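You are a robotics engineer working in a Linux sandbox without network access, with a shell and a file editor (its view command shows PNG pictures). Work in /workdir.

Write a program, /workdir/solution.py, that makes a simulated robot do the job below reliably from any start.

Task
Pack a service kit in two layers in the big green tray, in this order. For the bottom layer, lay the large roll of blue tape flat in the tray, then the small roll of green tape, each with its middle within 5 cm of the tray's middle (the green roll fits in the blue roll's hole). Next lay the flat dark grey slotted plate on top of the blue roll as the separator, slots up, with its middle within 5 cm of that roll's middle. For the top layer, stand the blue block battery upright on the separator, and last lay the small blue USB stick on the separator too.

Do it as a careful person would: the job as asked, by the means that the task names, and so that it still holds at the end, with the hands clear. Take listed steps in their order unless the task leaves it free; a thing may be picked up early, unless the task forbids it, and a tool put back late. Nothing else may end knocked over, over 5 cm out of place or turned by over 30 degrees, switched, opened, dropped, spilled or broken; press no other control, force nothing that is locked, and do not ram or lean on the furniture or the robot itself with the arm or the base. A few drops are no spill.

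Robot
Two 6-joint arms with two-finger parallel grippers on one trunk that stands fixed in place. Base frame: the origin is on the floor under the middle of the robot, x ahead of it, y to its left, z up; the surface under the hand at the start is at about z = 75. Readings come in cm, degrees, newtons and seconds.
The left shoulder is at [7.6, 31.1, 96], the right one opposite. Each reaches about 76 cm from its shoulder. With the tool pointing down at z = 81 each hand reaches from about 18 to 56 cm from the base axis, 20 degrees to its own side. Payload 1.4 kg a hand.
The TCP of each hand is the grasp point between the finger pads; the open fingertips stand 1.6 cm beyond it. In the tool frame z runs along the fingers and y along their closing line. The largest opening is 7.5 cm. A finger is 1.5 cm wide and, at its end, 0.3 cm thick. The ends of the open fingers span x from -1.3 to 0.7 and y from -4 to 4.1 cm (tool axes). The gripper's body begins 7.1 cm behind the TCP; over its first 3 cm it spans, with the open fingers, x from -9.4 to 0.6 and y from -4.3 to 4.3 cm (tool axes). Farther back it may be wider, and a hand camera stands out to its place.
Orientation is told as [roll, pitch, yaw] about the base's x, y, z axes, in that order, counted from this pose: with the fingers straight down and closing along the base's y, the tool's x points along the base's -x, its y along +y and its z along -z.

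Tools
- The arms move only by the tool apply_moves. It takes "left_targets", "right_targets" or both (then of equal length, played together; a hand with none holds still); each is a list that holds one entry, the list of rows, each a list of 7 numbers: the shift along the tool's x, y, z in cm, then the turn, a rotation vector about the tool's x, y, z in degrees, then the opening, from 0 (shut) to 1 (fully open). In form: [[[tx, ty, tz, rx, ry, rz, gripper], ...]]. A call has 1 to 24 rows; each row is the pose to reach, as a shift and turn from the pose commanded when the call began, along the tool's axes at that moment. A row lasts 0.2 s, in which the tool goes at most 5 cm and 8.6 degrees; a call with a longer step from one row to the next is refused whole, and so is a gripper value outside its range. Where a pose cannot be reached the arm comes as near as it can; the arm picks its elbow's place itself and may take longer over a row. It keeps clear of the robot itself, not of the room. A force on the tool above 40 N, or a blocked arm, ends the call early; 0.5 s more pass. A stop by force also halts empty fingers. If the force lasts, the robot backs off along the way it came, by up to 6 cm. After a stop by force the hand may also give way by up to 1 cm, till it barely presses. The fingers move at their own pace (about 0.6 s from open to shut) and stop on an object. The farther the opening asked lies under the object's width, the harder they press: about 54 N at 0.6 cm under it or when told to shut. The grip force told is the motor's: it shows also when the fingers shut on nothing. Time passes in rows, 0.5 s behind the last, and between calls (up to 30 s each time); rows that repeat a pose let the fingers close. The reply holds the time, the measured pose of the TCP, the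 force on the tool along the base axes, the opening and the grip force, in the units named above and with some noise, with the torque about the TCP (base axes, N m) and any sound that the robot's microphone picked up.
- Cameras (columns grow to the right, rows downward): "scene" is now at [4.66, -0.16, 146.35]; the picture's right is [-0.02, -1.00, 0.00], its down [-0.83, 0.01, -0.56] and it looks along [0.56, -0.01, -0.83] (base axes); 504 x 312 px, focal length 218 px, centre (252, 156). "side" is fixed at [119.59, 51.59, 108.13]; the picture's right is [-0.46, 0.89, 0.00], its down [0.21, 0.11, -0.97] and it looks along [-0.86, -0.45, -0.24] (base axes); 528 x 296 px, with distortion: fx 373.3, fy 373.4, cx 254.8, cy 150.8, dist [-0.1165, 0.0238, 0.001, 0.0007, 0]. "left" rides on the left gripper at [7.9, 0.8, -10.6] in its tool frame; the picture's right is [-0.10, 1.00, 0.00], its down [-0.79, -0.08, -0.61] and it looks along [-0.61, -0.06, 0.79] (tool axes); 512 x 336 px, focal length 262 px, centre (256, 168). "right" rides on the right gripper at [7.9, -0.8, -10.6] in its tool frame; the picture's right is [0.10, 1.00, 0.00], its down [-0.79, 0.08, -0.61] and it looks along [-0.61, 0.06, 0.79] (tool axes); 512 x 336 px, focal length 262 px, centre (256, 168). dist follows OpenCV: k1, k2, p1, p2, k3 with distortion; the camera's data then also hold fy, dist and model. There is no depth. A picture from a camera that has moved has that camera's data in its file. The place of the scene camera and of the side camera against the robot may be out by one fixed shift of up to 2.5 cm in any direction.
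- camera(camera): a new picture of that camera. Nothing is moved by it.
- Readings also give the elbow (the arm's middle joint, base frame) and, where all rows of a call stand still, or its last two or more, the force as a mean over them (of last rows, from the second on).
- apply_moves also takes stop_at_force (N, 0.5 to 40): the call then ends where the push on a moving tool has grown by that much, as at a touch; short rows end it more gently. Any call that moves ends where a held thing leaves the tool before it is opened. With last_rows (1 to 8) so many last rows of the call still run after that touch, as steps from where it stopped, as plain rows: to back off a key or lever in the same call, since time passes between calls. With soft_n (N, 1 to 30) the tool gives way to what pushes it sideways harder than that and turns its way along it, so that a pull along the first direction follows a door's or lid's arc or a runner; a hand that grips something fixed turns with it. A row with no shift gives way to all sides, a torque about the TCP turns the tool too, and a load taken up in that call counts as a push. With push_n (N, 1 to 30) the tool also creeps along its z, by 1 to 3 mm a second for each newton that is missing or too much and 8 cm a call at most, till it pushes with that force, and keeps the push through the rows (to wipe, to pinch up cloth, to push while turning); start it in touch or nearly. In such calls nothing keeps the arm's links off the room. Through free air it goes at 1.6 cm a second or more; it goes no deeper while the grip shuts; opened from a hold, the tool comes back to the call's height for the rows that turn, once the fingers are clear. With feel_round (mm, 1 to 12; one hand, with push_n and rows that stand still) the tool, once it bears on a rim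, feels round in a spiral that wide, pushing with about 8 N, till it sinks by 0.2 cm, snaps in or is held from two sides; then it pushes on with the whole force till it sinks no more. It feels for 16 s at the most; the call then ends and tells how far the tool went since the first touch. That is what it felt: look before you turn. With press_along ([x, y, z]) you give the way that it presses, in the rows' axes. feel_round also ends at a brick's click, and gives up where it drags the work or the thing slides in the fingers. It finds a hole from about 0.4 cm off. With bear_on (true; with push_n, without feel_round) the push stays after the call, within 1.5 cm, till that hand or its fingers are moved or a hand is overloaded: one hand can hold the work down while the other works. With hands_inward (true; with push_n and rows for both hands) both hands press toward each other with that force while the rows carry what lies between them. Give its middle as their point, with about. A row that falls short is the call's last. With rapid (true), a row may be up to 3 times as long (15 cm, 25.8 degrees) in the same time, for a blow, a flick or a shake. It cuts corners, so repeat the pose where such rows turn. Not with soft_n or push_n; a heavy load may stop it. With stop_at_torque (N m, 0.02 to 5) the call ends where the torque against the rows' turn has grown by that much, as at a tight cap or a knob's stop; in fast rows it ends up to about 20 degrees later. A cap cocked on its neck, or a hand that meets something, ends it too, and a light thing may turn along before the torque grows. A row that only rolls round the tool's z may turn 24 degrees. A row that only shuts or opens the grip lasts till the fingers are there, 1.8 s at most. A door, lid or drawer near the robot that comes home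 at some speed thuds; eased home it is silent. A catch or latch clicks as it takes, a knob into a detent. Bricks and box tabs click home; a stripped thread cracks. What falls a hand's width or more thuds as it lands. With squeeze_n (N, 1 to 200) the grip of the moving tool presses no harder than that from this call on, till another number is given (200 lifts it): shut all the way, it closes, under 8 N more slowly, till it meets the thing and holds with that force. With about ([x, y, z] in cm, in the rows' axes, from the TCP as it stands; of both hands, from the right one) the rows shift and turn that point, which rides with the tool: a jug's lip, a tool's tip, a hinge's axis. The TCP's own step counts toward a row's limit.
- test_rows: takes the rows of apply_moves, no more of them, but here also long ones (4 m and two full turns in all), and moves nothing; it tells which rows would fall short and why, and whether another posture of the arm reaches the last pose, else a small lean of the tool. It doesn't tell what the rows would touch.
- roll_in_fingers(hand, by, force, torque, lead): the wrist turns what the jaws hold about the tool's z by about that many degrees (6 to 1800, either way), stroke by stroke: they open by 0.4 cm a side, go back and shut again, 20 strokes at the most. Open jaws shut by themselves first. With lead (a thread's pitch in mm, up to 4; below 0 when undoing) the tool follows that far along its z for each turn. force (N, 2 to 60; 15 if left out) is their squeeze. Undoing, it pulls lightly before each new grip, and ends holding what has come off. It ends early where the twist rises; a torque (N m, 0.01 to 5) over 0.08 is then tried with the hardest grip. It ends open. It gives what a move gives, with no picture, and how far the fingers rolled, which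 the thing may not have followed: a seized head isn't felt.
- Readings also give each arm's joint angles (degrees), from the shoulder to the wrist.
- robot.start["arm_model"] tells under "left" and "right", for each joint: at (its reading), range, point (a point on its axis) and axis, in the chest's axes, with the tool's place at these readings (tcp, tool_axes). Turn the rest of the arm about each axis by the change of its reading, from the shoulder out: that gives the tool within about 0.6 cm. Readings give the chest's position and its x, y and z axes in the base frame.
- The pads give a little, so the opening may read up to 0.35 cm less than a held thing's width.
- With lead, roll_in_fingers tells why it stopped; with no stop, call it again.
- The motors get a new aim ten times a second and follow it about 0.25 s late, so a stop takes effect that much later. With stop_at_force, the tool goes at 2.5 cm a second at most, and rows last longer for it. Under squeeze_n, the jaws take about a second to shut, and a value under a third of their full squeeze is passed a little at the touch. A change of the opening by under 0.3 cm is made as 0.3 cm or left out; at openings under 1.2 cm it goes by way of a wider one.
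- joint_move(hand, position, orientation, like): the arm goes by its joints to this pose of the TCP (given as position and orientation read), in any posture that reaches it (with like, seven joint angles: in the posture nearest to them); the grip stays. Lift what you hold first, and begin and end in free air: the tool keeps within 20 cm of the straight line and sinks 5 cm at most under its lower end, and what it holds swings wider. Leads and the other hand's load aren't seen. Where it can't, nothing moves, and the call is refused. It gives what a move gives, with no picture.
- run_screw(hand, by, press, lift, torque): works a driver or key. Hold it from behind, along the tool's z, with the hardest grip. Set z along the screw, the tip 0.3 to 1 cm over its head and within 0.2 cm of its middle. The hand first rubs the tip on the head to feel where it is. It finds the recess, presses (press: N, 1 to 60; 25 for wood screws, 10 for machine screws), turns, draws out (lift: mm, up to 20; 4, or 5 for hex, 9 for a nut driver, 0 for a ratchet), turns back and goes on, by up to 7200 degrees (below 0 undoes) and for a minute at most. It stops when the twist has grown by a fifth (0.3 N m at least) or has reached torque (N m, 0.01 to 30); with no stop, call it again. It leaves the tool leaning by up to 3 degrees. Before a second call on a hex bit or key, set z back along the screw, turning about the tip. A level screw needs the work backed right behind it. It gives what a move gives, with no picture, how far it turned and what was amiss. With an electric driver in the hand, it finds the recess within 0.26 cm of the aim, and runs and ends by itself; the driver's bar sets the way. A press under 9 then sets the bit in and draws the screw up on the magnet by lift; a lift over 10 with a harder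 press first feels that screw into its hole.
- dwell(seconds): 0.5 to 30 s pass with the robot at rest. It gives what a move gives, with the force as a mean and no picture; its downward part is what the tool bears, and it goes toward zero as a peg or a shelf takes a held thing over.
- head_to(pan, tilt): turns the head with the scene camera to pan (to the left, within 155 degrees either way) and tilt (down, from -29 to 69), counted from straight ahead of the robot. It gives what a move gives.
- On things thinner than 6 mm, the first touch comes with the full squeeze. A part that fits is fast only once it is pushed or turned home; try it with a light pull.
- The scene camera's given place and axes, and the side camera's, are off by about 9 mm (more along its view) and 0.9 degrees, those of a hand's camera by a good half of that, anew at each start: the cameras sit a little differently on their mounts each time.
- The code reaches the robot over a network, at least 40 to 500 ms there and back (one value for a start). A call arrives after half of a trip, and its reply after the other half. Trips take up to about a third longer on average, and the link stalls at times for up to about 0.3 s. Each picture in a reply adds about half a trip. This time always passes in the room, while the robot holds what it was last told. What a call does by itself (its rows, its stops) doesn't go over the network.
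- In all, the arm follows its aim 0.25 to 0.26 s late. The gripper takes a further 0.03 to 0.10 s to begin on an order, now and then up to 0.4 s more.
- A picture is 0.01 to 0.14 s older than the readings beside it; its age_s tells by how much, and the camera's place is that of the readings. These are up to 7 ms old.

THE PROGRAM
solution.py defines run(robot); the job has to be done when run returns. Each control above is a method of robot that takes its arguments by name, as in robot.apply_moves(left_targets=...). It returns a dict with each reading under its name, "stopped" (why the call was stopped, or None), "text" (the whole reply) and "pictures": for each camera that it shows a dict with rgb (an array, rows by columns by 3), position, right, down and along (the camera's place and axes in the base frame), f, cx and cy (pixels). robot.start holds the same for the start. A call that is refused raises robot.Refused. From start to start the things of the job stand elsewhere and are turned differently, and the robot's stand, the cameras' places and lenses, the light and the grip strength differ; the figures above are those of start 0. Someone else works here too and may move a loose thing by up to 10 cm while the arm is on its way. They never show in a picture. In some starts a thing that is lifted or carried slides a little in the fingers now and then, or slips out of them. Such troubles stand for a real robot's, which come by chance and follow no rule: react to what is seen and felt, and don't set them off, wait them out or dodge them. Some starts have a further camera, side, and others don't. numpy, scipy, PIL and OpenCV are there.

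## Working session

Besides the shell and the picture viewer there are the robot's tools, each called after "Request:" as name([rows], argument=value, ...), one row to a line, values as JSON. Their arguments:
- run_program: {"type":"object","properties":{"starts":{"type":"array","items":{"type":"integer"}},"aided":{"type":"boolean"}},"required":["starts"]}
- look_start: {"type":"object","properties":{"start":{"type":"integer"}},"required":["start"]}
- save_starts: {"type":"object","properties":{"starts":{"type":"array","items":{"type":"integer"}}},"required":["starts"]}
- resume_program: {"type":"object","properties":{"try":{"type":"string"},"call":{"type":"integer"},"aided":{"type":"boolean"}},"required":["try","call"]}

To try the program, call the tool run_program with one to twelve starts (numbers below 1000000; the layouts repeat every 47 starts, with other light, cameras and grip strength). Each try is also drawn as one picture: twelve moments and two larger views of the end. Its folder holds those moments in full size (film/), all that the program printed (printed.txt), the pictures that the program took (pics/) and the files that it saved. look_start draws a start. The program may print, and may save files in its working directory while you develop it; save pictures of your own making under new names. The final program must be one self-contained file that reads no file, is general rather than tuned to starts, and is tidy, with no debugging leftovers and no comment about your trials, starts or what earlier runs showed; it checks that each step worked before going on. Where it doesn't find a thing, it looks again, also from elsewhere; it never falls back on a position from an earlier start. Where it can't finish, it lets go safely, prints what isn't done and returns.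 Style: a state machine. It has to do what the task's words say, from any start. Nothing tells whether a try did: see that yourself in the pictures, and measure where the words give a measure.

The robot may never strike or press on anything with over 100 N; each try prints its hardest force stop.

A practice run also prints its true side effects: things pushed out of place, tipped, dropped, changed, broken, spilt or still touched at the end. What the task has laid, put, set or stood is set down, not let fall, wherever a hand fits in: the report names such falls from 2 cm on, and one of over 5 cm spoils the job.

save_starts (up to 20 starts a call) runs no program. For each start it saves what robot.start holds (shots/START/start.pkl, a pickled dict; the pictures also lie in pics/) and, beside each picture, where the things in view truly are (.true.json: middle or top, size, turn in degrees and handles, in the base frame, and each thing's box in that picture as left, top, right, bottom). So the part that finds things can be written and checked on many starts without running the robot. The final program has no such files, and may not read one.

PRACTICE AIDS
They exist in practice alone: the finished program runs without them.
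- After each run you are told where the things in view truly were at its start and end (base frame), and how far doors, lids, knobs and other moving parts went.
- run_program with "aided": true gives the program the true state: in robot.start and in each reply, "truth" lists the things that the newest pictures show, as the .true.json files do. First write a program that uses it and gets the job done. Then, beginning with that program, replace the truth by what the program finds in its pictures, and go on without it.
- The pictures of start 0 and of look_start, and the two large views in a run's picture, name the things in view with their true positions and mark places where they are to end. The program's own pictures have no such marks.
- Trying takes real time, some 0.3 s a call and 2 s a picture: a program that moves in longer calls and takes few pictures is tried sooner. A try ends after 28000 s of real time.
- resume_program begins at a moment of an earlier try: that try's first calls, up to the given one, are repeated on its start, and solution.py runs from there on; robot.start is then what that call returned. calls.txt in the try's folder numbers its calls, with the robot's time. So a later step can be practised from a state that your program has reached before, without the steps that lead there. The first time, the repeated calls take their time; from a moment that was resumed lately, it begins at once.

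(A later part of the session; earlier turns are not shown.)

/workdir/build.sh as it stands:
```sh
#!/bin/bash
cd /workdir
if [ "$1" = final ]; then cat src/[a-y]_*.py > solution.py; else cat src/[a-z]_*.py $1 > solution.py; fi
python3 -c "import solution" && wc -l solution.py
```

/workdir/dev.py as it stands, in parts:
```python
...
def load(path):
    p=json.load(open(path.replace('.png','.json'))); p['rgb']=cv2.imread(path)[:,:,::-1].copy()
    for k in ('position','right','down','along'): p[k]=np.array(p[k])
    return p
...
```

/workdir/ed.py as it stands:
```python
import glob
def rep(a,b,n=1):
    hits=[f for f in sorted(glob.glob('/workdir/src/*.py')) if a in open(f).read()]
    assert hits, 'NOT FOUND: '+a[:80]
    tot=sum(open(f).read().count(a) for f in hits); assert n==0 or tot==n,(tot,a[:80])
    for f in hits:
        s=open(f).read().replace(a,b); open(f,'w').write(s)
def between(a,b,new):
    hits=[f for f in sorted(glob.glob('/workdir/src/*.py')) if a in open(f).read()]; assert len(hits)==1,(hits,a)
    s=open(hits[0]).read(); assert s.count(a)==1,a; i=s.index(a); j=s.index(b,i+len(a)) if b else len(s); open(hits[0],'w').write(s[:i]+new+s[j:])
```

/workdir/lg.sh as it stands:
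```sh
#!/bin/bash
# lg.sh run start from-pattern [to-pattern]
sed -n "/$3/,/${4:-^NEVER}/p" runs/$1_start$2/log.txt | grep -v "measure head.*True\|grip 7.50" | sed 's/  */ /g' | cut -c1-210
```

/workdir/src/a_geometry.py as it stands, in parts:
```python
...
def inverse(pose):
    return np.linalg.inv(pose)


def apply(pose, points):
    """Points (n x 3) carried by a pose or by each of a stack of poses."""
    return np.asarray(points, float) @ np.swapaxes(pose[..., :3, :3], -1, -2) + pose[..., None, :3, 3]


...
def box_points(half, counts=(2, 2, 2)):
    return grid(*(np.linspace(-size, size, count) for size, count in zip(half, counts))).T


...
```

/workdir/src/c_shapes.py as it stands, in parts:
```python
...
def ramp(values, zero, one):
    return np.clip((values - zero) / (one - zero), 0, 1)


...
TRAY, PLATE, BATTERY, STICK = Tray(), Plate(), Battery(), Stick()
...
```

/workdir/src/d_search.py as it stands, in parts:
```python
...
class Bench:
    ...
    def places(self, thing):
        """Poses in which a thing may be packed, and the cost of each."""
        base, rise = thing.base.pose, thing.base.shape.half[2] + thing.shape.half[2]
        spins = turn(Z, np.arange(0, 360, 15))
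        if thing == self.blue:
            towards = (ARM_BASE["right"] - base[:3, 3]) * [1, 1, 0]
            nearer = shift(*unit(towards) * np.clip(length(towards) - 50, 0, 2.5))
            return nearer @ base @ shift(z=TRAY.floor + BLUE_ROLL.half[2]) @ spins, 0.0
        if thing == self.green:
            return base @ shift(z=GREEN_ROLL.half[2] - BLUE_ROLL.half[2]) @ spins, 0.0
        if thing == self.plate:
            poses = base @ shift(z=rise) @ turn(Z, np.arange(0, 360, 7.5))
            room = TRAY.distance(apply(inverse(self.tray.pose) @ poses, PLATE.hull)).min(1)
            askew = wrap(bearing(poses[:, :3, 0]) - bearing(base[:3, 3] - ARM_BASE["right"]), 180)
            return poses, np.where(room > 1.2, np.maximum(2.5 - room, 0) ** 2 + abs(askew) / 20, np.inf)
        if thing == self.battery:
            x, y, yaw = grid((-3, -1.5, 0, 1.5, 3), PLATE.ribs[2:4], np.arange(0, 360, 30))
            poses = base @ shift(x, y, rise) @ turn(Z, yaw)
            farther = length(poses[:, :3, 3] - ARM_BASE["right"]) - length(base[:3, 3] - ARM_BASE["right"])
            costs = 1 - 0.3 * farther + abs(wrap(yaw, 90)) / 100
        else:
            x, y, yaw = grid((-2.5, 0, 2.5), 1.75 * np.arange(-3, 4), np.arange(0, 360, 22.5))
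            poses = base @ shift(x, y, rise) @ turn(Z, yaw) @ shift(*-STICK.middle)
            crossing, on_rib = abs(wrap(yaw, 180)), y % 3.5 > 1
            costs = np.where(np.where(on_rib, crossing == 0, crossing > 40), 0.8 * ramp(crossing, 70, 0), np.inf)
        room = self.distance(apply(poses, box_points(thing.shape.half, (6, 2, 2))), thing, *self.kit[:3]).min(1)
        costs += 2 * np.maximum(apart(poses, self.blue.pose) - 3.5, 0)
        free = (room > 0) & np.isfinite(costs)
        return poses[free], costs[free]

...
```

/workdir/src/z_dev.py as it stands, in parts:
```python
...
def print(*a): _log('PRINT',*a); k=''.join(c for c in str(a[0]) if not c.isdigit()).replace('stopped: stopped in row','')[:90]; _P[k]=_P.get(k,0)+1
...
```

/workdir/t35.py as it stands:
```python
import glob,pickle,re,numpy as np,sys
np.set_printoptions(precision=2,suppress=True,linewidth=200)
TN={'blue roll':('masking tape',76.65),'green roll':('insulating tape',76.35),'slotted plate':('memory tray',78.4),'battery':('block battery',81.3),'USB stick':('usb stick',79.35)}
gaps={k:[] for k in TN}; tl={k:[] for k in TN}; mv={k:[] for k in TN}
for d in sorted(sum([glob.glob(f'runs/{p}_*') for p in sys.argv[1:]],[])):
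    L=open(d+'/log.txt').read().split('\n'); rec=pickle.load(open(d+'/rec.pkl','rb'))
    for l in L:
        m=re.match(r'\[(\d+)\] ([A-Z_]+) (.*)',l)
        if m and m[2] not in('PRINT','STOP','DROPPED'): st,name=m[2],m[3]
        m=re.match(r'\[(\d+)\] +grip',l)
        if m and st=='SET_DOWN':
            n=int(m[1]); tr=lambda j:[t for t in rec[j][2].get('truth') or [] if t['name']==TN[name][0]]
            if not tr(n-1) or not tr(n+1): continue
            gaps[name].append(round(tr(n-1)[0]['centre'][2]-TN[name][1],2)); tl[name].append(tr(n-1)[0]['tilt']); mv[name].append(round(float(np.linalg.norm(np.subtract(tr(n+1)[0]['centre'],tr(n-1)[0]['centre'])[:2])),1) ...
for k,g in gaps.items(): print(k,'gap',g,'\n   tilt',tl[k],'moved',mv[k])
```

```bash
cd /workdir && grep -H "confirm.*False" runs/023_*/log.txt | cut -c1-170; ./lg.sh 023 188 "PLAN USB"; python3 t35.py 023 | tail -30
```

```text
runs/023_start174/log.txt:[109]   confirm slotted plate False none [ 36.05 -35.58  75.5 ] yaw -33 tilt 0 ERR [-2.75  5.22  0.  ] yaw 179 truetilt 0
runs/023_start176/log.txt:[195]   confirm USB stick False none [ 63.55 -18.87  75.45] yaw 107 tilt 0 ERR [-7.05 -1.47  0.05] yaw -6 truetilt 0
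runs/023_start188/log.txt:[105]   confirm slotted plate False none [ 37.73 -22.44  75.5 ] yaw -83 tilt 0 ERR [-5.17 -5.44 -0.  ] yaw 180 truetilt 0
[208] PLAN USB stick
[208] plan right cost 3.55 lean 35.00 w 1.76 open 5.53 skew 12.00 q [ 11.79 69.16 47.75 34.79 112.96 37.14] [ 49.49 47.17 81.92 16.71 101.01 16.43] place [3.2 1.75 0.95]
[208] GRASP USB stick
[212] confirm USB stick True 0.88/1.0/0.89/0 [ 65.11 -21.73 75.45] yaw 137 tilt 0 ERR [0.11 0.07 0.05] yaw 0 truetilt 0
[213] settle [ 0.08 -0.04 0.29]
[214] settle [-0.08 -0.02 -0.21]
[223] touch [-0.54 0.21 -0.14 -0.06 -0.04 -0.18]
[224] grip 0.00 1.71
[224] CARRY USB stick
[227] SET_DOWN USB stick
[229] heldfit 1.00/0.2/0.72/0 d [-0.89 1.51 -0. 0.38 0.23 -0.06] [43.1 9.89 82.81] yaw -149 tilt 1 ERR [0.5 0.79 0.01] yaw -0 truetilt 1
[229] measure hand slotted plate True 0.95/0.7/0.69/0 [44.09 12.8 78.4 ] yaw -149 tilt 0 ERR [-0.21 0.3 0. ] yaw -180 truetilt 0
[234] settle [0.11 0.06 0.33]
[236] heldfit 1.00/0.2/0.72/0 d [-0.53 0.92 -0.08 0.15 0.09 -0.08] [42.3 9.67 80.15] yaw -149 tilt 2 ERR [ 0.7 0.87 -0.05] yaw 0 truetilt 1
[236] measure hand slotted plate True 0.90/0.7/0.57/0 [44.1 12.79 78.4 ] yaw -149 tilt 0 ERR [-0.2 0.29 0. ] yaw -180 truetilt 0
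[238] settle [-0.03 0.02 -0.02]
[246] touch [ 1.06 -0.93 -0.16 0.13 0.16 0.4 ]
[254] grip 3.28 3.27
[255] VERIFY USB stick
[260] measure hand slotted plate True 0.94/0.8/0.79/1 [44.29 12.76 78.4 ] yaw -149 tilt 0 ERR [-0.01 0.26 0. ] yaw -180 truetilt 0
[260] measure hand battery True 1.00/1.0/0.94/0 [44.79 15.46 81.3 ] yaw -150 tilt 0 ERR [-0.11 0.26 0. ] yaw 1 truetilt 0
[260] measure hand USB stick True 1.00/1.0/0.84/0 [41.5 9. 79.35] yaw -148 tilt 0 ERR [ 0.1 0.3 -0.05] yaw 1 truetilt 0
[260] PRINT USB stick, verify: it is not seen to lie as it should
[260] RECOVER USB stick
[260] SURVEY USB stick
[263] INSPECT USB stick
[267] measure hand USB stick True 1.00/1.0/0.90/0 [41.22 8.9 79.35] yaw -147 tilt 0 ERR [-0.18 0.2 -0.05] yaw 2 truetilt 0
[267] SURVEY USB stick
[270] FINISH USB stick
[270] cal [-0. -0. -0.02 -1.07 0.48 -0.03 -0.17]
[270] cal [-0. 0.09 0.02 0.47 -0.65 -1.4 -0.43]
[270] final green tray [45. 14.28 78.5 ] yaw 84 tilt 0 ERR [-0. -0.22 0. ] yaw -0 truetilt 0
[270] final blue roll [43.72 12.78 76.65] yaw -52 tilt 0 ERR [ 0.02 -0.22 0.05] yaw 173 truetilt 0
[270] final green roll [43.31 12.68 76.35] yaw -51 tilt 0 ERR [ 0.01 -0.22 0.05] yaw 85 truetilt 0
[270] final slotted plate [44.29 12.76 78.4 ] yaw -149 tilt 0 ERR [-0.01 0.26 0. ] yaw -180 truetilt 0
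[270] final battery [44.79 15.46 81.3 ] yaw -150 tilt 0 ERR [-0.11 0.26 0. ] yaw 1 truetilt 0
[270] final USB stick [41.22 8.9 79.35] yaw -147 tilt 0 ERR [-0.18 0.2 -0.05] yaw 2 truetilt 0
[270] cpu 33.40
blue roll gap [0.05, 0.05, 0.05, 0.05, 0.05, 0.05, 0.05, 0.05, 0.05, 0.05, 0.05, 0.05] 
   tilt [0, 1, 1, 0, 0, 0, 1, 0, 1, 1, 0, 1] moved [0.1, 0.1, 0.0, 0.0, 0.0, 0.0, 0.0, 0.0, 0.0, 0.1, 0.0, 0.0]
green roll gap [0.05, 0.05, 0.05, 0.05, 0.05, 0.05, 0.05, 0.05, 0.05, -0.05, 0.05, 0.05] 
   tilt [1, 1, 0, 0, 0, 0, 1, 0, 0, 0, 0, 1] moved [0.6, 0.5, 0.4, 0.1, 0.4, 0.7, 0.4, 0.6, 0.6, 0.0, 0.7, 0.6]
slotted plate gap [0.0, 0.0, 0.0, 0.1, 0.1, 0.1, 0.1, 0.1, 0.1, 0.0, 0.1, 0.1] 
   tilt [0, 0, 0, 1, 1, 1, 1, 1, 1, 0, 1, 1] moved [0.0, 0.0, 0.5, 0.1, 0.2, 0.5, 0.0, 0.3, 0.0, 0.4, 0.0, 0.0]
battery gap [0.1, 0.1, 0.0, 0.1, 0.1, 0.0, 0.1, 0.1, 0.1, 0.1, 0.1, 0.1] 
   tilt [4, 2, 1, 1, 1, 0, 5, 2, 3, 2, 2, 2] moved [0.3, 0.1, 0.0, 0.0, 0.1, 0.0, 0.2, 0.1, 0.0, 0.1, 0.1, 0.1]
USB stick gap [0.05, 0.15, 0.35, 0.25, 0.15, 0.05, 0.25, 0.05, 0.05, 0.05, 0.25, 0.65] 
   tilt [2, 2, 4, 4, 1, 1, 4, 2, 1, 0, 1, 3] moved [0.0, 0.0, 0.4, 0.0, 0.0, 0.1, 0.0, 0.0, 0.0, 0.3, 0.2, 0.1]
```

View /workdir/runs/023_start188/film.png

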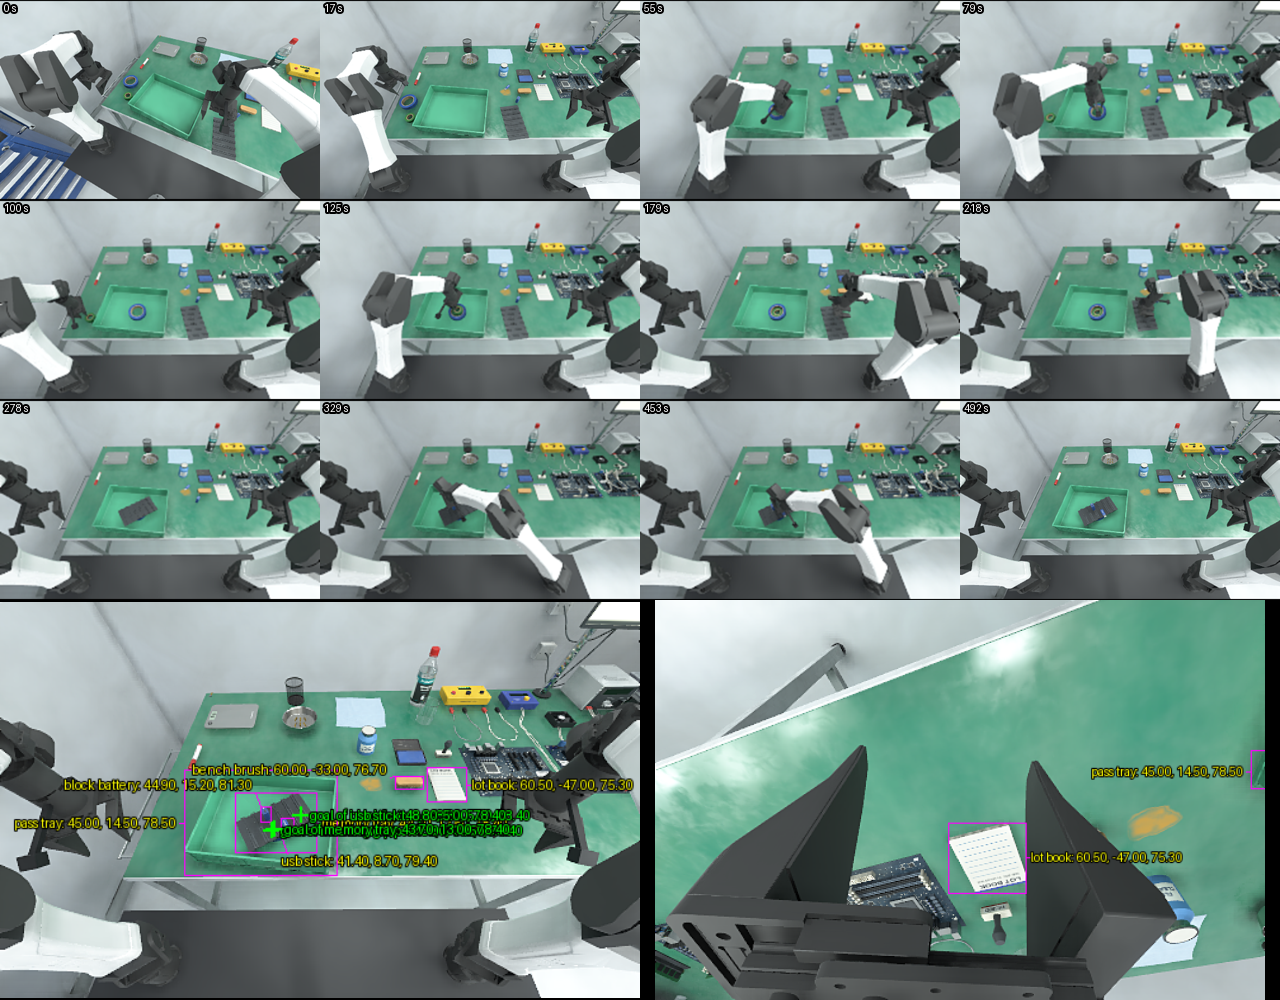

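```bash
cd /workdir && cat > t42.py <<'E'
import glob,pickle,numpy as np
out=[]
for d in sorted(glob.glob('runs/02[1-9]_*')):
    try: rec=pickle.load(open(d+'/rec.pkl','rb'))
    except Exception: continue
    T={}
    for c in rec:
        if isinstance(c[2],dict):
            for t in c[2].get('truth') or []: T[t['name']]=t
    if 'memory tray' not in T: continue
    p=T['memory tray']; a=np.radians(p['yaw']); R=np.array([[np.cos(a),np.sin(a)],[-np.sin(a),np.cos(a)]])
    f=lambda n:(R@(np.array(T[n]['centre'])-p['centre'])[:2]).round(1).tolist()
    s=f('usb stick'); yw=np.radians(T['usb stick']['yaw']-p['yaw'])
    out.append(f"{d[5:]} bat {f('block battery')} t{T['block battery'].get('tilt')} stick {s} end {abs(s[0])+2.9*abs(np.cos(yw)):.1f} t{T['usb stick'].get('tilt')}")
print('\n'.join(out))
E
python3 t42.py
```

```text
021_start111 bat [-1.4, 1.7] t0 stick [2.6, -2.7] end 3.7 t0
021_start112 bat [-1.7, -1.8] t0 stick [2.6, 2.5] end 3.7 t0
021_start114 bat [-1.8, 1.8] t0 stick [2.7, -0.7] end 4.0 t0
021_start116 bat [-2.1, 1.8] t0 stick [2.5, -3.0] end 4.6 t0
021_start118 bat [-3.1, -1.9] t0 stick [0.6, 2.8] end 1.5 t0
021_start119 bat [-3.1, -1.8] t0 stick [2.7, -2.7] end 2.8 t0
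021_start120 bat [-1.7, 1.5] t0 stick [2.9, 0.8] end 3.0 t0
021_start121 bat [-1.8, 1.9] t0 stick [3.1, 0.5] end 4.2 t0
021_start122 bat [-3.2, 1.9] t0 stick [0.2, -2.5] end 1.3 t0
021_start123 bat [-3.2, 1.7] t0 stick [4.0, 1.5] end 6.1 t0
021_start124 bat [-3.1, -1.8] t0 stick [3.0, 0.7] end 4.1 t0
021_start125 bat [-3.0, 1.7] t0 stick [3.0, -0.9] end 4.2 t0
022_start123 bat [-1.5, -1.8] t0 stick [2.8, 1.4] end 5.7 t0
022_start126 bat [-3.2, 1.7] t0 stick [2.1, 0.5] end 4.2 t0
022_start127 bat [-3.1, -2.0] t0 stick [1.7, -0.8] end 3.7 t0
022_start128 bat [-1.7, -1.9] t0 stick [3.4, -2.8] end 5.4 t0
022_start129 bat [-3.3, 1.8] t0 stick [1.9, -0.6] end 3.3 t0
022_start141 bat [3.4, 2.0] t0 stick [-3.8, -1.3] end 4.9 t0
022_start142 bat [-3.4, -1.8] t0 stick [0.7, 3.1] end 2.7 t0
022_start143 bat [3.3, -1.6] t0 stick [-3.7, -2.4] end 4.7 t0
022_start144 bat [-3.0, 1.4] t0 stick [0.6, 3.0] end 1.7 t0
022_start146 bat [-3.2, -1.8] t0 stick [2.5, 0.5] end 4.6 t0
022_start147 bat [-3.1, 1.6] t0 stick [2.7, -1.1] end 3.8 t180
022_start148 bat [-3.1, -1.9] t0 stick [2.7, 0.3] end 3.8 t0
023_start149 bat [-3.3, -1.7] t0 stick [1.6, -2.8] end 1.7 t0
023_start150 bat [-3.2, -1.9] t0 stick [3.4, -0.3] end 5.4 t0
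023_start151 bat [-3.3, 1.6] t0 stick [1.7, 2.7] end 2.4 t0
023_start152 bat [-3.1, -1.8] t0 stick [2.7, 0.3] end 3.7 t0
023_start153 bat [3.1, 1.7] t0 stick [-2.3, -1.7] end 3.4 t0
023_start154 bat [-1.7, -1.7] t0 stick [2.7, 2.6] end 3.8 t0
023_start155 bat [-3.4, -2.0] t0 stick [2.7, 0.0] end 3.8 t0
023_start156 bat [-3.7, -1.6] t0 stick [2.4, 0.7] end 3.5 t0
023_start157 bat [-3.1, -1.8] t0 stick [2.7, -0.2] end 3.8 t0
023_start174 bat [-1.7, 1.7] t0 stick [1.6, -2.5] end 3.7 t0
023_start176 bat [-3.3, -1.7] t0 stick [0.0, 2.1] end 0.7 t0
023_start188 bat [1.9, 2.0] t0 stick [-4.4, -1.8] end 7.3 t0
```

```bash
cd /workdir && (python3 t14.py 4 $(seq 0 17) > /tmp/a0.txt & python3 t14.py 4 $(seq 18 35) > /tmp/b0.txt; wait) && python3 - <<'E'
from ed import *
rep('''0.8 * ramp(crossing, 70, 0), np.inf)
''','''0.8 * ramp(crossing, 70, 0), np.inf)
            costs += 1.5 * ramp(abs(apply(inverse(base) @ poses, box_points(STICK.half))[..., 0]).max(1), 4.8, 6)
''')
E
(python3 t14.py 4 $(seq 0 17) > /tmp/a.txt & python3 t14.py 4 $(seq 18 35) > /tmp/b.txt; wait); diff <(cat /tmp/a0.txt /tmp/b0.txt | cut -d' ' -f1,3-) <(cat /tmp/a.txt /tmp/b.txt | cut -d' ' -f1,3-)
```

```text
1,3c1,3
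< 0 MOVE 2.9 w1.8 sk12 lean 35 q[ 44. 113.  37.] room 7.2 clut 0 
< 1 MOVE 4.7 w1.8 sk24 lean 42 q[ 35.  64. -32.] room 2.0 clut 0 TUG 4.8 [-2.8 -4.8] lean 40 q[ 35.  81. -11.] room 2.0 clut 0
< 2 MOVE 11.8 w1.8 sk0 lean 48 q[33. 98.  7.] room 1.6 clut 0 TUG 7.0 [-2.8 -4.8] lean 55 q[35. 73. 48.] room 2.2 clut 0
---
> 0 MOVE 3.1 w1.8 sk12 lean 35 q[ 44. 113.  37.] room 7.2 clut 0 
> 1 MOVE 4.9 w1.8 sk24 lean 42 q[ 35.  64. -32.] room 2.0 clut 0 TUG 4.8 [-2.8 -4.8] lean 40 q[ 35.  81. -11.] room 2.0 clut 0
> 2 MOVE 11.8 w1.8 sk0 lean 48 q[33. 98.  7.] room 1.6 clut 0 TUG 7.7 [-4.8 -2.8] lean 60 q[ 45.  62. -78.] room 1.0 clut 0
15c15
< 14 MOVE 2.5 w1.8 sk0 lean 30 q[ 53.  83. -13.] room 15.1 clut 0 
---
> 14 MOVE 2.8 w1.8 sk0 lean 25 q[ 45.  84. -13.] room 15.0 clut 0 
17c17
< 16 MOVE 7.5 w1.8 sk36 lean 40 q[ 47.  75. -19.] room 1.1 clut 3 TUG 4.5 [-4.8 -2.8] lean 45 q[ 43.  68. -54.] room 1.2 clut 0
---
> 16 MOVE 7.9 w1.8 sk36 lean 40 q[ 47.  75. -19.] room 1.1 clut 3 TUG 4.5 [-4.8 -2.8] lean 45 q[ 43.  68. -54.] room 1.2 clut 0
20c20
< 19 MOVE 13.5 w1.8 sk48 lean 48 q[ 36. 100.   9.] room 0.7 clut 11 TUG 9.7 [-4.8 -2.8] lean 50 q[45. 87. 58.] room 1.4 clut 9
---
> 19 MOVE 14.5 w1.8 sk48 lean 48 q[ 36. 100.   9.] room 0.7 clut 11 TUG 10.8 [-4.8 -2.8] lean 50 q[45. 87. 58.] room 1.4 clut 9
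30c30
< 29 MOVE 4.0 w1.8 sk24 lean 42 q[ 37. 108.  21.] room 7.8 clut 0 
---
> 29 MOVE 4.9 w1.8 sk24 lean 42 q[ 37. 108.  21.] room 7.8 clut 0 TUG 4.5 [-4.8 -2.8] lean 45 q[ 47.  92. -28.] room 8.3 clut 0
35c35
< 34 MOVE 2.7 w1.8 sk0 lean 35 q[ 45.  71. -29.] room 10.5 clut 0 
---
> 34 MOVE 3.0 w1.8 sk0 lean 35 q[ 45.  71. -29.] room 10.5 clut 0 
```

```bash
cd /workdir && ./build.sh
```

```text
1716 solution.py
```

Request:
run_program(starts=[189,190,191,192,193,194,195,204,205,206,207,208], aided=true)

```text
start 189: the program ran to its end; ended at 362 s after 247 calls; force stops 0; side effects: none; picture: runs/024_start189/film.png
truly, at the start (base frame, cm): masking tape middle [54.4, 27.2, 76.2], turned 92.0 degrees; pass crate top [48.5, -1.9, 75.4], turned -95.0 degrees; insulating tape middle [40.3, 29.0, 75.9], turned 29.0 degrees; memory tray middle [38.4, -44.3, 75.5], turned -177.0 degrees; block battery middle [63.2, -35.1, 77.4], turned -131.0 degrees; usb stick middle [69.3, -27.9, 75.4], turned -118.0 degrees; pass tray middle [48.5, -1.9, 78.5], turned -95.0 degrees; bench brush middle [60.0, -43.0, 76.7], turned -90.0 degrees
truly, at the end (base frame, cm): masking tape middle [47.9, -2.3, 76.6], turned 71.0 degrees; pass crate top [48.5, -1.9, 75.4], turned -95.0 degrees; insulating tape middle [47.8, -2.6, 76.3], turned -8.0 degrees; memory tray middle [47.8, -2.8, 78.4], turned -147.0 degrees; block battery middle [51.6, -2.4, 81.3], turned -57.0 degrees; usb stick middle [45.7, -0.2, 79.4], turned -95.0 degrees; bench brush middle [60.0, -43.0, 76.7], turned -90.0 degrees; lot book middle [60.5, -57.0, 75.3], turned -90.0 degrees

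start 190: the program ran to its end; ended at 666 s after 404 calls; force stops 0; side effects: none; picture: runs/024_start190/film.png
truly, at the start (base frame, cm): masking tape middle [71.8, 30.5, 76.2], turned -115.0 degrees; pass crate top [48.1, 3.7, 75.4], turned -8.0 degrees; insulating tape middle [43.3, 33.9, 75.9], turned 29.0 degrees; memory tray middle [42.8, -23.3, 75.5], turned 88.0 degrees; block battery middle [56.7, -35.1, 77.4], turned 127.0 degrees; usb stick middle [73.7, -20.7, 75.4], turned 179.0 degrees; pass tray middle [48.1, 3.7, 78.5], turned -8.0 degrees
truly, at the end (base frame, cm): masking tape middle [44.2, 3.1, 76.6], turned -152.0 degrees; pass crate top [46.2, 5.1, 75.4], turned -9.0 degrees; insulating tape middle [44.2, 3.6, 76.3], turned -9.0 degrees; memory tray middle [44.9, 2.7, 78.4], turned 51.0 degrees; block battery middle [47.1, 3.0, 81.3], turned -129.0 degrees; usb stick middle [40.8, 4.3, 79.4], turned -175.0 degrees
truly, parts that move: parts scale tare button slides from 0 (shut) to 2 (open) mm: -0 at the start, -0 to -0 on the way, -0 at the end
1x blue roll, grasp: it is no longer where it was

start 191: the program ran to its end; ended at 416 s after 273 calls; force stops 0; side effects: none; picture: runs/024_start191/film.png
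truly, at the start (base frame, cm): masking tape middle [63.8, 45.2, 76.2], turned -76.0 degrees; pass crate top [50.1, 4.7, 75.4], turned 12.0 degrees; insulating tape middle [43.4, 34.0, 75.9], turned 26.0 degrees; memory tray middle [39.9, -37.8, 75.5], turned -157.0 degrees; block battery middle [54.1, -35.0, 77.4], turned -93.0 degrees; usb stick middle [75.4, -32.1, 75.4], turned 87.0 degrees; pass tray middle [50.1, 4.7, 78.5], turned 12.0 degrees
truly, at the end (base frame, cm): masking tape middle [49.0, 2.9, 76.6], turned -126.0 degrees; pass crate top [50.1, 4.7, 75.4], turned 12.0 degrees; insulating tape middle [48.9, 3.4, 76.3], turned -16.0 degrees; memory tray middle [49.5, 2.7, 78.4], turned -168.0 degrees; block battery middle [52.2, 5.3, 81.3], turned -47.0 degrees; usb stick middle [49.8, -0.4, 79.4], turned 125.0 degrees
truly, parts that move: parts scale tare button slides from 0 (shut) to 2 (open) mm: -0 at the start, -0 to -0 on the way, -0 at the end

start 192: the program ran to its end; ended at 477 s after 275 calls; force stops 0; side effects: none; picture: runs/024_start192/film.png
truly, at the start (base frame, cm): masking tape middle [60.9, 39.4, 76.2], turned 88.0 degrees; pass crate top [51.0, 12.0, 75.4], turned 178.0 degrees; insulating tape middle [44.9, 48.3, 75.9], turned 2.0 degrees; memory tray middle [43.7, -30.4, 75.5], turned 163.0 degrees; block battery middle [63.8, -9.7, 77.4], turned -34.0 degrees; usb stick middle [74.5, -9.9, 75.4], turned 98.0 degrees; pass tray middle [51.0, 12.0, 78.5], turned 178.0 degrees
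truly, at the end (base frame, cm): masking tape middle [49.0, 10.5, 76.6], turned 55.0 degrees; pass crate top [51.0, 12.0, 75.4], turned 178.0 degrees; insulating tape middle [48.9, 10.9, 76.3], turned -59.0 degrees; memory tray middle [49.0, 9.8, 78.4], turned -121.0 degrees; block battery middle [52.3, 11.8, 81.3], turned -32.0 degrees; usb stick middle [48.4, 10.3, 79.4], turned 126.0 degrees; bench brush middle [60.0, -33.0, 76.7], turned -90.0 degrees; lot book middle [60.5, -47.0, 75.3], turned -90.0 degrees
truly, parts that move: parts scale tare button slides from 0 (shut) to 2 (open) mm: -0 at the start, -0 to -0 on the way, -0 at the end
1x green roll, grasp: it is no longer where it was

start 193: the program ran to its end; ended at 535 s after 321 calls; force stops 0; side effects: none; picture: runs/024_start193/film.png
truly, at the start (base frame, cm): masking tape middle [57.9, 39.9, 76.2], turned -128.0 degrees; pass crate top [51.4, 10.5, 75.4], turned 178.0 degrees; insulating tape middle [37.9, 35.0, 75.9], turned 84.0 degrees; memory tray middle [41.4, -31.6, 75.5], turned 176.0 degrees; block battery middle [55.0, -28.3, 77.4], turned -157.0 degrees; usb stick middle [73.6, -16.6, 75.4], turned -21.0 degrees; pass tray middle [51.4, 10.5, 78.5], turned 178.0 degrees
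truly, at the end (base frame, cm): masking tape middle [49.7, 8.9, 76.6], turned -162.0 degrees; pass crate top [51.4, 10.5, 75.4], turned 178.0 degrees; insulating tape middle [49.7, 9.3, 76.3], turned 50.0 degrees; memory tray middle [49.8, 8.5, 78.4], turned -122.0 degrees; block battery middle [52.2, 9.1, 81.3], turned -122.0 degrees; usb stick middle [48.6, 5.8, 79.4], turned -55.0 degrees
truly, parts that move: parts scale tare button slides from 0 (shut) to 2 (open) mm: -0 at the start, -0 to -0 on the way, -0 at the end
1x USB stick, grasp: the right arm does not reach there

start 194: the program ran to its end; ended at 428 s after 299 calls; force stops 0; side effects: none; picture: runs/024_start194/film.png
truly, at the start (base frame, cm): masking tape middle [56.3, 32.7, 76.2], turned -84.0 degrees; pass crate top [37.0, 5.0, 75.4], turned -90.0 degrees; insulating tape middle [35.0, 31.2, 75.9], turned 114.0 degrees; memory tray middle [38.6, -32.2, 75.5], turned -130.0 degrees; block battery middle [54.6, -12.8, 77.4], turned 103.0 degrees; usb stick middle [67.9, -16.3, 75.4], turned 87.0 degrees; pass tray middle [37.0, 5.0, 78.5], turned -90.0 degrees
truly, at the end (base frame, cm): masking tape middle [37.1, 5.0, 76.6], turned -129.0 degrees; pass crate top [37.0, 5.0, 75.4], turned -90.0 degrees; insulating tape middle [36.6, 4.8, 76.3], turned 70.0 degrees; memory tray middle [37.5, 4.4, 78.4], turned -137.0 degrees; block battery middle [38.5, 7.8, 81.3], turned 135.0 degrees; usb stick middle [35.1, 3.4, 79.4], turned 89.0 degrees; bench brush middle [55.0, -38.0, 76.7], turned -90.0 degrees; lot book middle [55.5, -52.0, 75.3], turned -90.0 degrees
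truly, parts that move: parts scale tare button slides from 0 (shut) to 2 (open) mm: -0 at the start, -0 to -0 on the way, -0 at the end

start 195: the program ran to its end; ended at 335 s after 244 calls; force stops 0; side effects: none; picture: runs/024_start195/film.png
truly, at the start (base frame, cm): masking tape middle [52.0, 32.2, 76.2], turned -136.0 degrees; pass crate top [45.8, 0.6, 75.4], turned 179.0 degrees; insulating tape middle [33.2, 24.4, 75.9], turned -38.0 degrees; memory tray middle [38.4, -36.7, 75.5], turned 135.0 degrees; block battery middle [56.4, -23.0, 77.4], turned -100.0 degrees; usb stick middle [59.9, -22.6, 75.4], turned -88.0 degrees; pass tray middle [45.8, 0.6, 78.5], turned 179.0 degrees; bench brush middle [60.0, -43.0, 76.7], turned -90.0 degrees
truly, at the end (base frame, cm): masking tape middle [45.8, 0.5, 76.6], turned 177.0 degrees; pass crate top [45.8, 0.6, 75.4], turned 179.0 degrees; insulating tape middle [45.2, 0.5, 76.3], turned -65.0 degrees; memory tray middle [46.5, 0.1, 78.4], turned -137.0 degrees; block battery middle [47.5, 3.6, 81.3], turned -47.0 degrees; usb stick middle [42.7, 1.1, 79.4], turned -46.0 degrees; bench brush middle [60.0, -43.0, 76.7], turned -90.0 degrees; lot book middle [60.5, -57.0, 75.3], turned -90.0 degrees

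start 204: the program ran to its end; ended at 469 s after 280 calls; force stops 0; side effects: none; picture: runs/024_start204/film.png
truly, at the start (base frame, cm): masking tape middle [63.5, 31.4, 76.2], turned -71.0 degrees; pass crate top [43.5, 5.9, 75.4], turned -1.0 degrees; insulating tape middle [30.6, 37.5, 75.9], turned 9.0 degrees; memory tray middle [40.7, -36.7, 75.5], turned 136.0 degrees; block battery middle [51.3, -18.2, 77.4], turned -140.0 degrees; usb stick middle [66.2, -13.2, 75.4], turned -179.0 degrees; pass tray middle [43.5, 5.9, 78.5], turned -1.0 degrees
truly, at the end (base frame, cm): masking tape middle [42.8, 4.4, 76.6], turned -101.0 degrees; pass crate top [43.5, 5.9, 75.4], turned -1.0 degrees; insulating tape middle [43.0, 4.2, 76.3], turned -54.0 degrees; memory tray middle [43.3, 4.2, 78.4], turned -117.0 degrees; block battery middle [45.8, 4.9, 81.3], turned -116.0 degrees; usb stick middle [42.1, 1.7, 79.4], turned 176.0 degrees; bench brush middle [60.0, -38.0, 76.7], turned -90.0 degrees; lot book middle [60.5, -52.0, 75.3], turned -90.0 degrees
truly, parts that move: parts scale tare button slides from 0 (shut) to 2 (open) mm: -0 at the start, -0 to -0 on the way, -0 at the end

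start 205: the program ran to its end; ended at 414 s after 290 calls; force stops 1, the hardest at 40 N; side effects: none; picture: runs/024_start205/film.png
truly, at the start (base frame, cm): masking tape middle [58.3, 40.0, 76.2], turned 126.0 degrees; pass crate top [52.2, 8.3, 75.4], turned -177.0 degrees; insulating tape middle [41.6, 34.1, 75.9], turned -119.0 degrees; memory tray middle [37.4, -37.0, 75.5], turned 152.0 degrees; block battery middle [51.3, -18.5, 77.4], turned 130.0 degrees; usb stick middle [67.9, -19.7, 75.4], turned -47.0 degrees; pass tray middle [52.2, 8.3, 78.5], turned -177.0 degrees; bench brush middle [60.0, -38.0, 76.7], turned -90.0 degrees
truly, at the end (base frame, cm): masking tape middle [50.6, 7.2, 76.6], turned 83.0 degrees; pass crate top [52.2, 8.3, 75.4], turned -177.0 degrees; insulating tape middle [50.6, 7.6, 76.3], turned -145.0 degrees; memory tray middle [50.4, 7.2, 78.4], turned -126.0 degrees; block battery middle [54.1, 8.7, 81.3], turned 146.0 degrees; usb stick middle [48.0, 8.8, 79.4], turned -59.0 degrees; bench brush middle [60.0, -38.0, 76.7], turned -90.0 degrees; lot book middle [60.5, -52.0, 75.3], turned -90.0 degrees
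1x slotted plate, grasp: stopped in row  (right hand): the force on the tool passed its limit

start 206: the program ran to its end; ended at 360 s after 249 calls; force stops 0; side effects: none; picture: runs/024_start206/film.png
truly, at the start (base frame, cm): masking tape middle [53.0, 50.5, 76.2], turned 168.0 degrees; pass crate top [44.4, 7.9, 75.4], turned 99.0 degrees; insulating tape middle [26.4, 50.1, 75.9], turned -94.0 degrees; memory tray middle [30.1, -36.0, 75.5], turned 152.0 degrees; block battery middle [44.7, -23.4, 77.4], turned -87.0 degrees; usb stick middle [64.0, -22.5, 75.4], turned 1.0 degrees; pass tray middle [44.4, 7.9, 78.5], turned 99.0 degrees; bench brush middle [55.0, -33.0, 76.7], turned -90.0 degrees
truly, at the end (base frame, cm): masking tape middle [43.2, 6.3, 76.6], turned 117.0 degrees; pass crate top [44.4, 7.9, 75.4], turned 99.0 degrees; insulating tape middle [43.3, 6.8, 76.3], turned -178.0 degrees; memory tray middle [43.5, 6.0, 78.4], turned -140.0 degrees; block battery middle [43.6, 8.5, 81.3], turned -50.0 degrees; usb stick middle [43.4, 2.7, 79.4], turned 107.0 degrees; bench brush middle [55.0, -33.0, 76.7], turned -90.0 degrees; lot book middle [55.5, -47.0, 75.3], turned -90.0 degrees
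truly, parts that move: parts scale tare button slides from 0 (shut) to 2 (open) mm: -0 at the start, -0 to -0 on the way, -0 at the end

start 207: the program ran to its end; ended at 817 s after 464 calls; force stops 3, the hardest at 40 N; side effects: none; picture: runs/024_start207/film.png
truly, at the start (base frame, cm): masking tape middle [56.5, 42.2, 76.2], turned -84.0 degrees; pass crate top [57.2, 10.0, 75.4], turned -12.0 degrees; insulating tape middle [39.1, 46.5, 75.9], turned -36.0 degrees; memory tray middle [41.1, -31.3, 75.5], turned 132.0 degrees; block battery middle [54.7, -12.5, 77.4], turned -174.0 degrees; usb stick middle [71.3, -13.5, 75.4], turned 134.0 degrees; pass tray middle [57.2, 10.0, 78.5], turned -12.0 degrees; bench brush middle [65.0, -33.0, 76.7], turned -90.0 degrees
truly, at the end (base frame, cm): masking tape middle [55.3, 8.4, 76.6], turned -139.0 degrees; pass crate top [57.2, 10.0, 75.4], turned -12.0 degrees; insulating tape middle [54.8, 8.3, 76.3], turned -92.0 degrees; memory tray middle [55.2, 8.0, 78.4], turned -125.0 degrees; block battery middle [55.9, 12.0, 81.3], turned -126.0 degrees; usb stick middle [65.9, -13.6, 75.4], turned 141.0 degrees
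1x slotted plate, grasp: it is no longer where it was | 1x battery, verify: it is not seen to lie as it should | 1x USB stick, grasp: the right arm does not reach there | 2x USB stick, tug: the right arm does not reach there | 1x USB stick, tug: stopped in row  (right hand): the force on the tool passed its limit at  N | 1x USB stick, grasp: it is no longer where it was | 2x USB stick, grasp: the right arm does not follow its aim | 1x USB stick, survey: stopped in row  (right hand): the force on the tool passed its limit at | 2x USB stick, tug: the right arm does not follow its aim | 2x USB stick, tug: it is no longer where it was | 1x USB stick, recover: the right arm does not follow its aim | 1x Not done: the USB stick is not packed.

start 208: the program ran to its end; ended at 362 s after 264 calls; force stops 0; side effects: none; picture: runs/024_start208/film.png
truly, at the start (base frame, cm): masking tape middle [52.6, 48.6, 76.2], turned -119.0 degrees; pass crate top [45.5, 10.7, 75.4], turned -177.0 degrees; insulating tape middle [40.0, 36.0, 75.9], turned 77.0 degrees; memory tray middle [47.0, -23.4, 75.5], turned -169.0 degrees; block battery middle [61.4, -12.2, 77.4], turned -89.0 degrees; usb stick middle [60.7, -19.3, 75.4], turned 94.0 degrees; pass tray middle [45.5, 10.7, 78.5], turned -177.0 degrees; bench brush middle [60.0, -33.0, 76.7], turned -90.0 degrees
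truly, at the end (base frame, cm): masking tape middle [43.5, 9.4, 76.6], turned -163.0 degrees; pass crate top [45.5, 10.7, 75.4], turned -177.0 degrees; insulating tape middle [43.1, 9.1, 76.3], turned 29.0 degrees; memory tray middle [43.5, 9.0, 78.4], turned -118.0 degrees; block battery middle [46.0, 9.8, 81.3], turned -28.0 degrees; usb stick middle [42.1, 7.7, 79.4], turned 123.0 degrees; bench brush middle [60.0, -33.0, 76.7], turned -90.0 degrees; lot book middle [60.5, -47.0, 75.3], turned -90.0 degrees; pass tray middle [45.5, 10.7, 78.5], turned -177.0 degrees
truly, parts that move: parts scale tare button slides from 0 (shut) to 2 (open) mm: -0 at the start, -0 to -0 on the way, -0 at the end
1x slotted plate, grasp: it is no longer where it was
```

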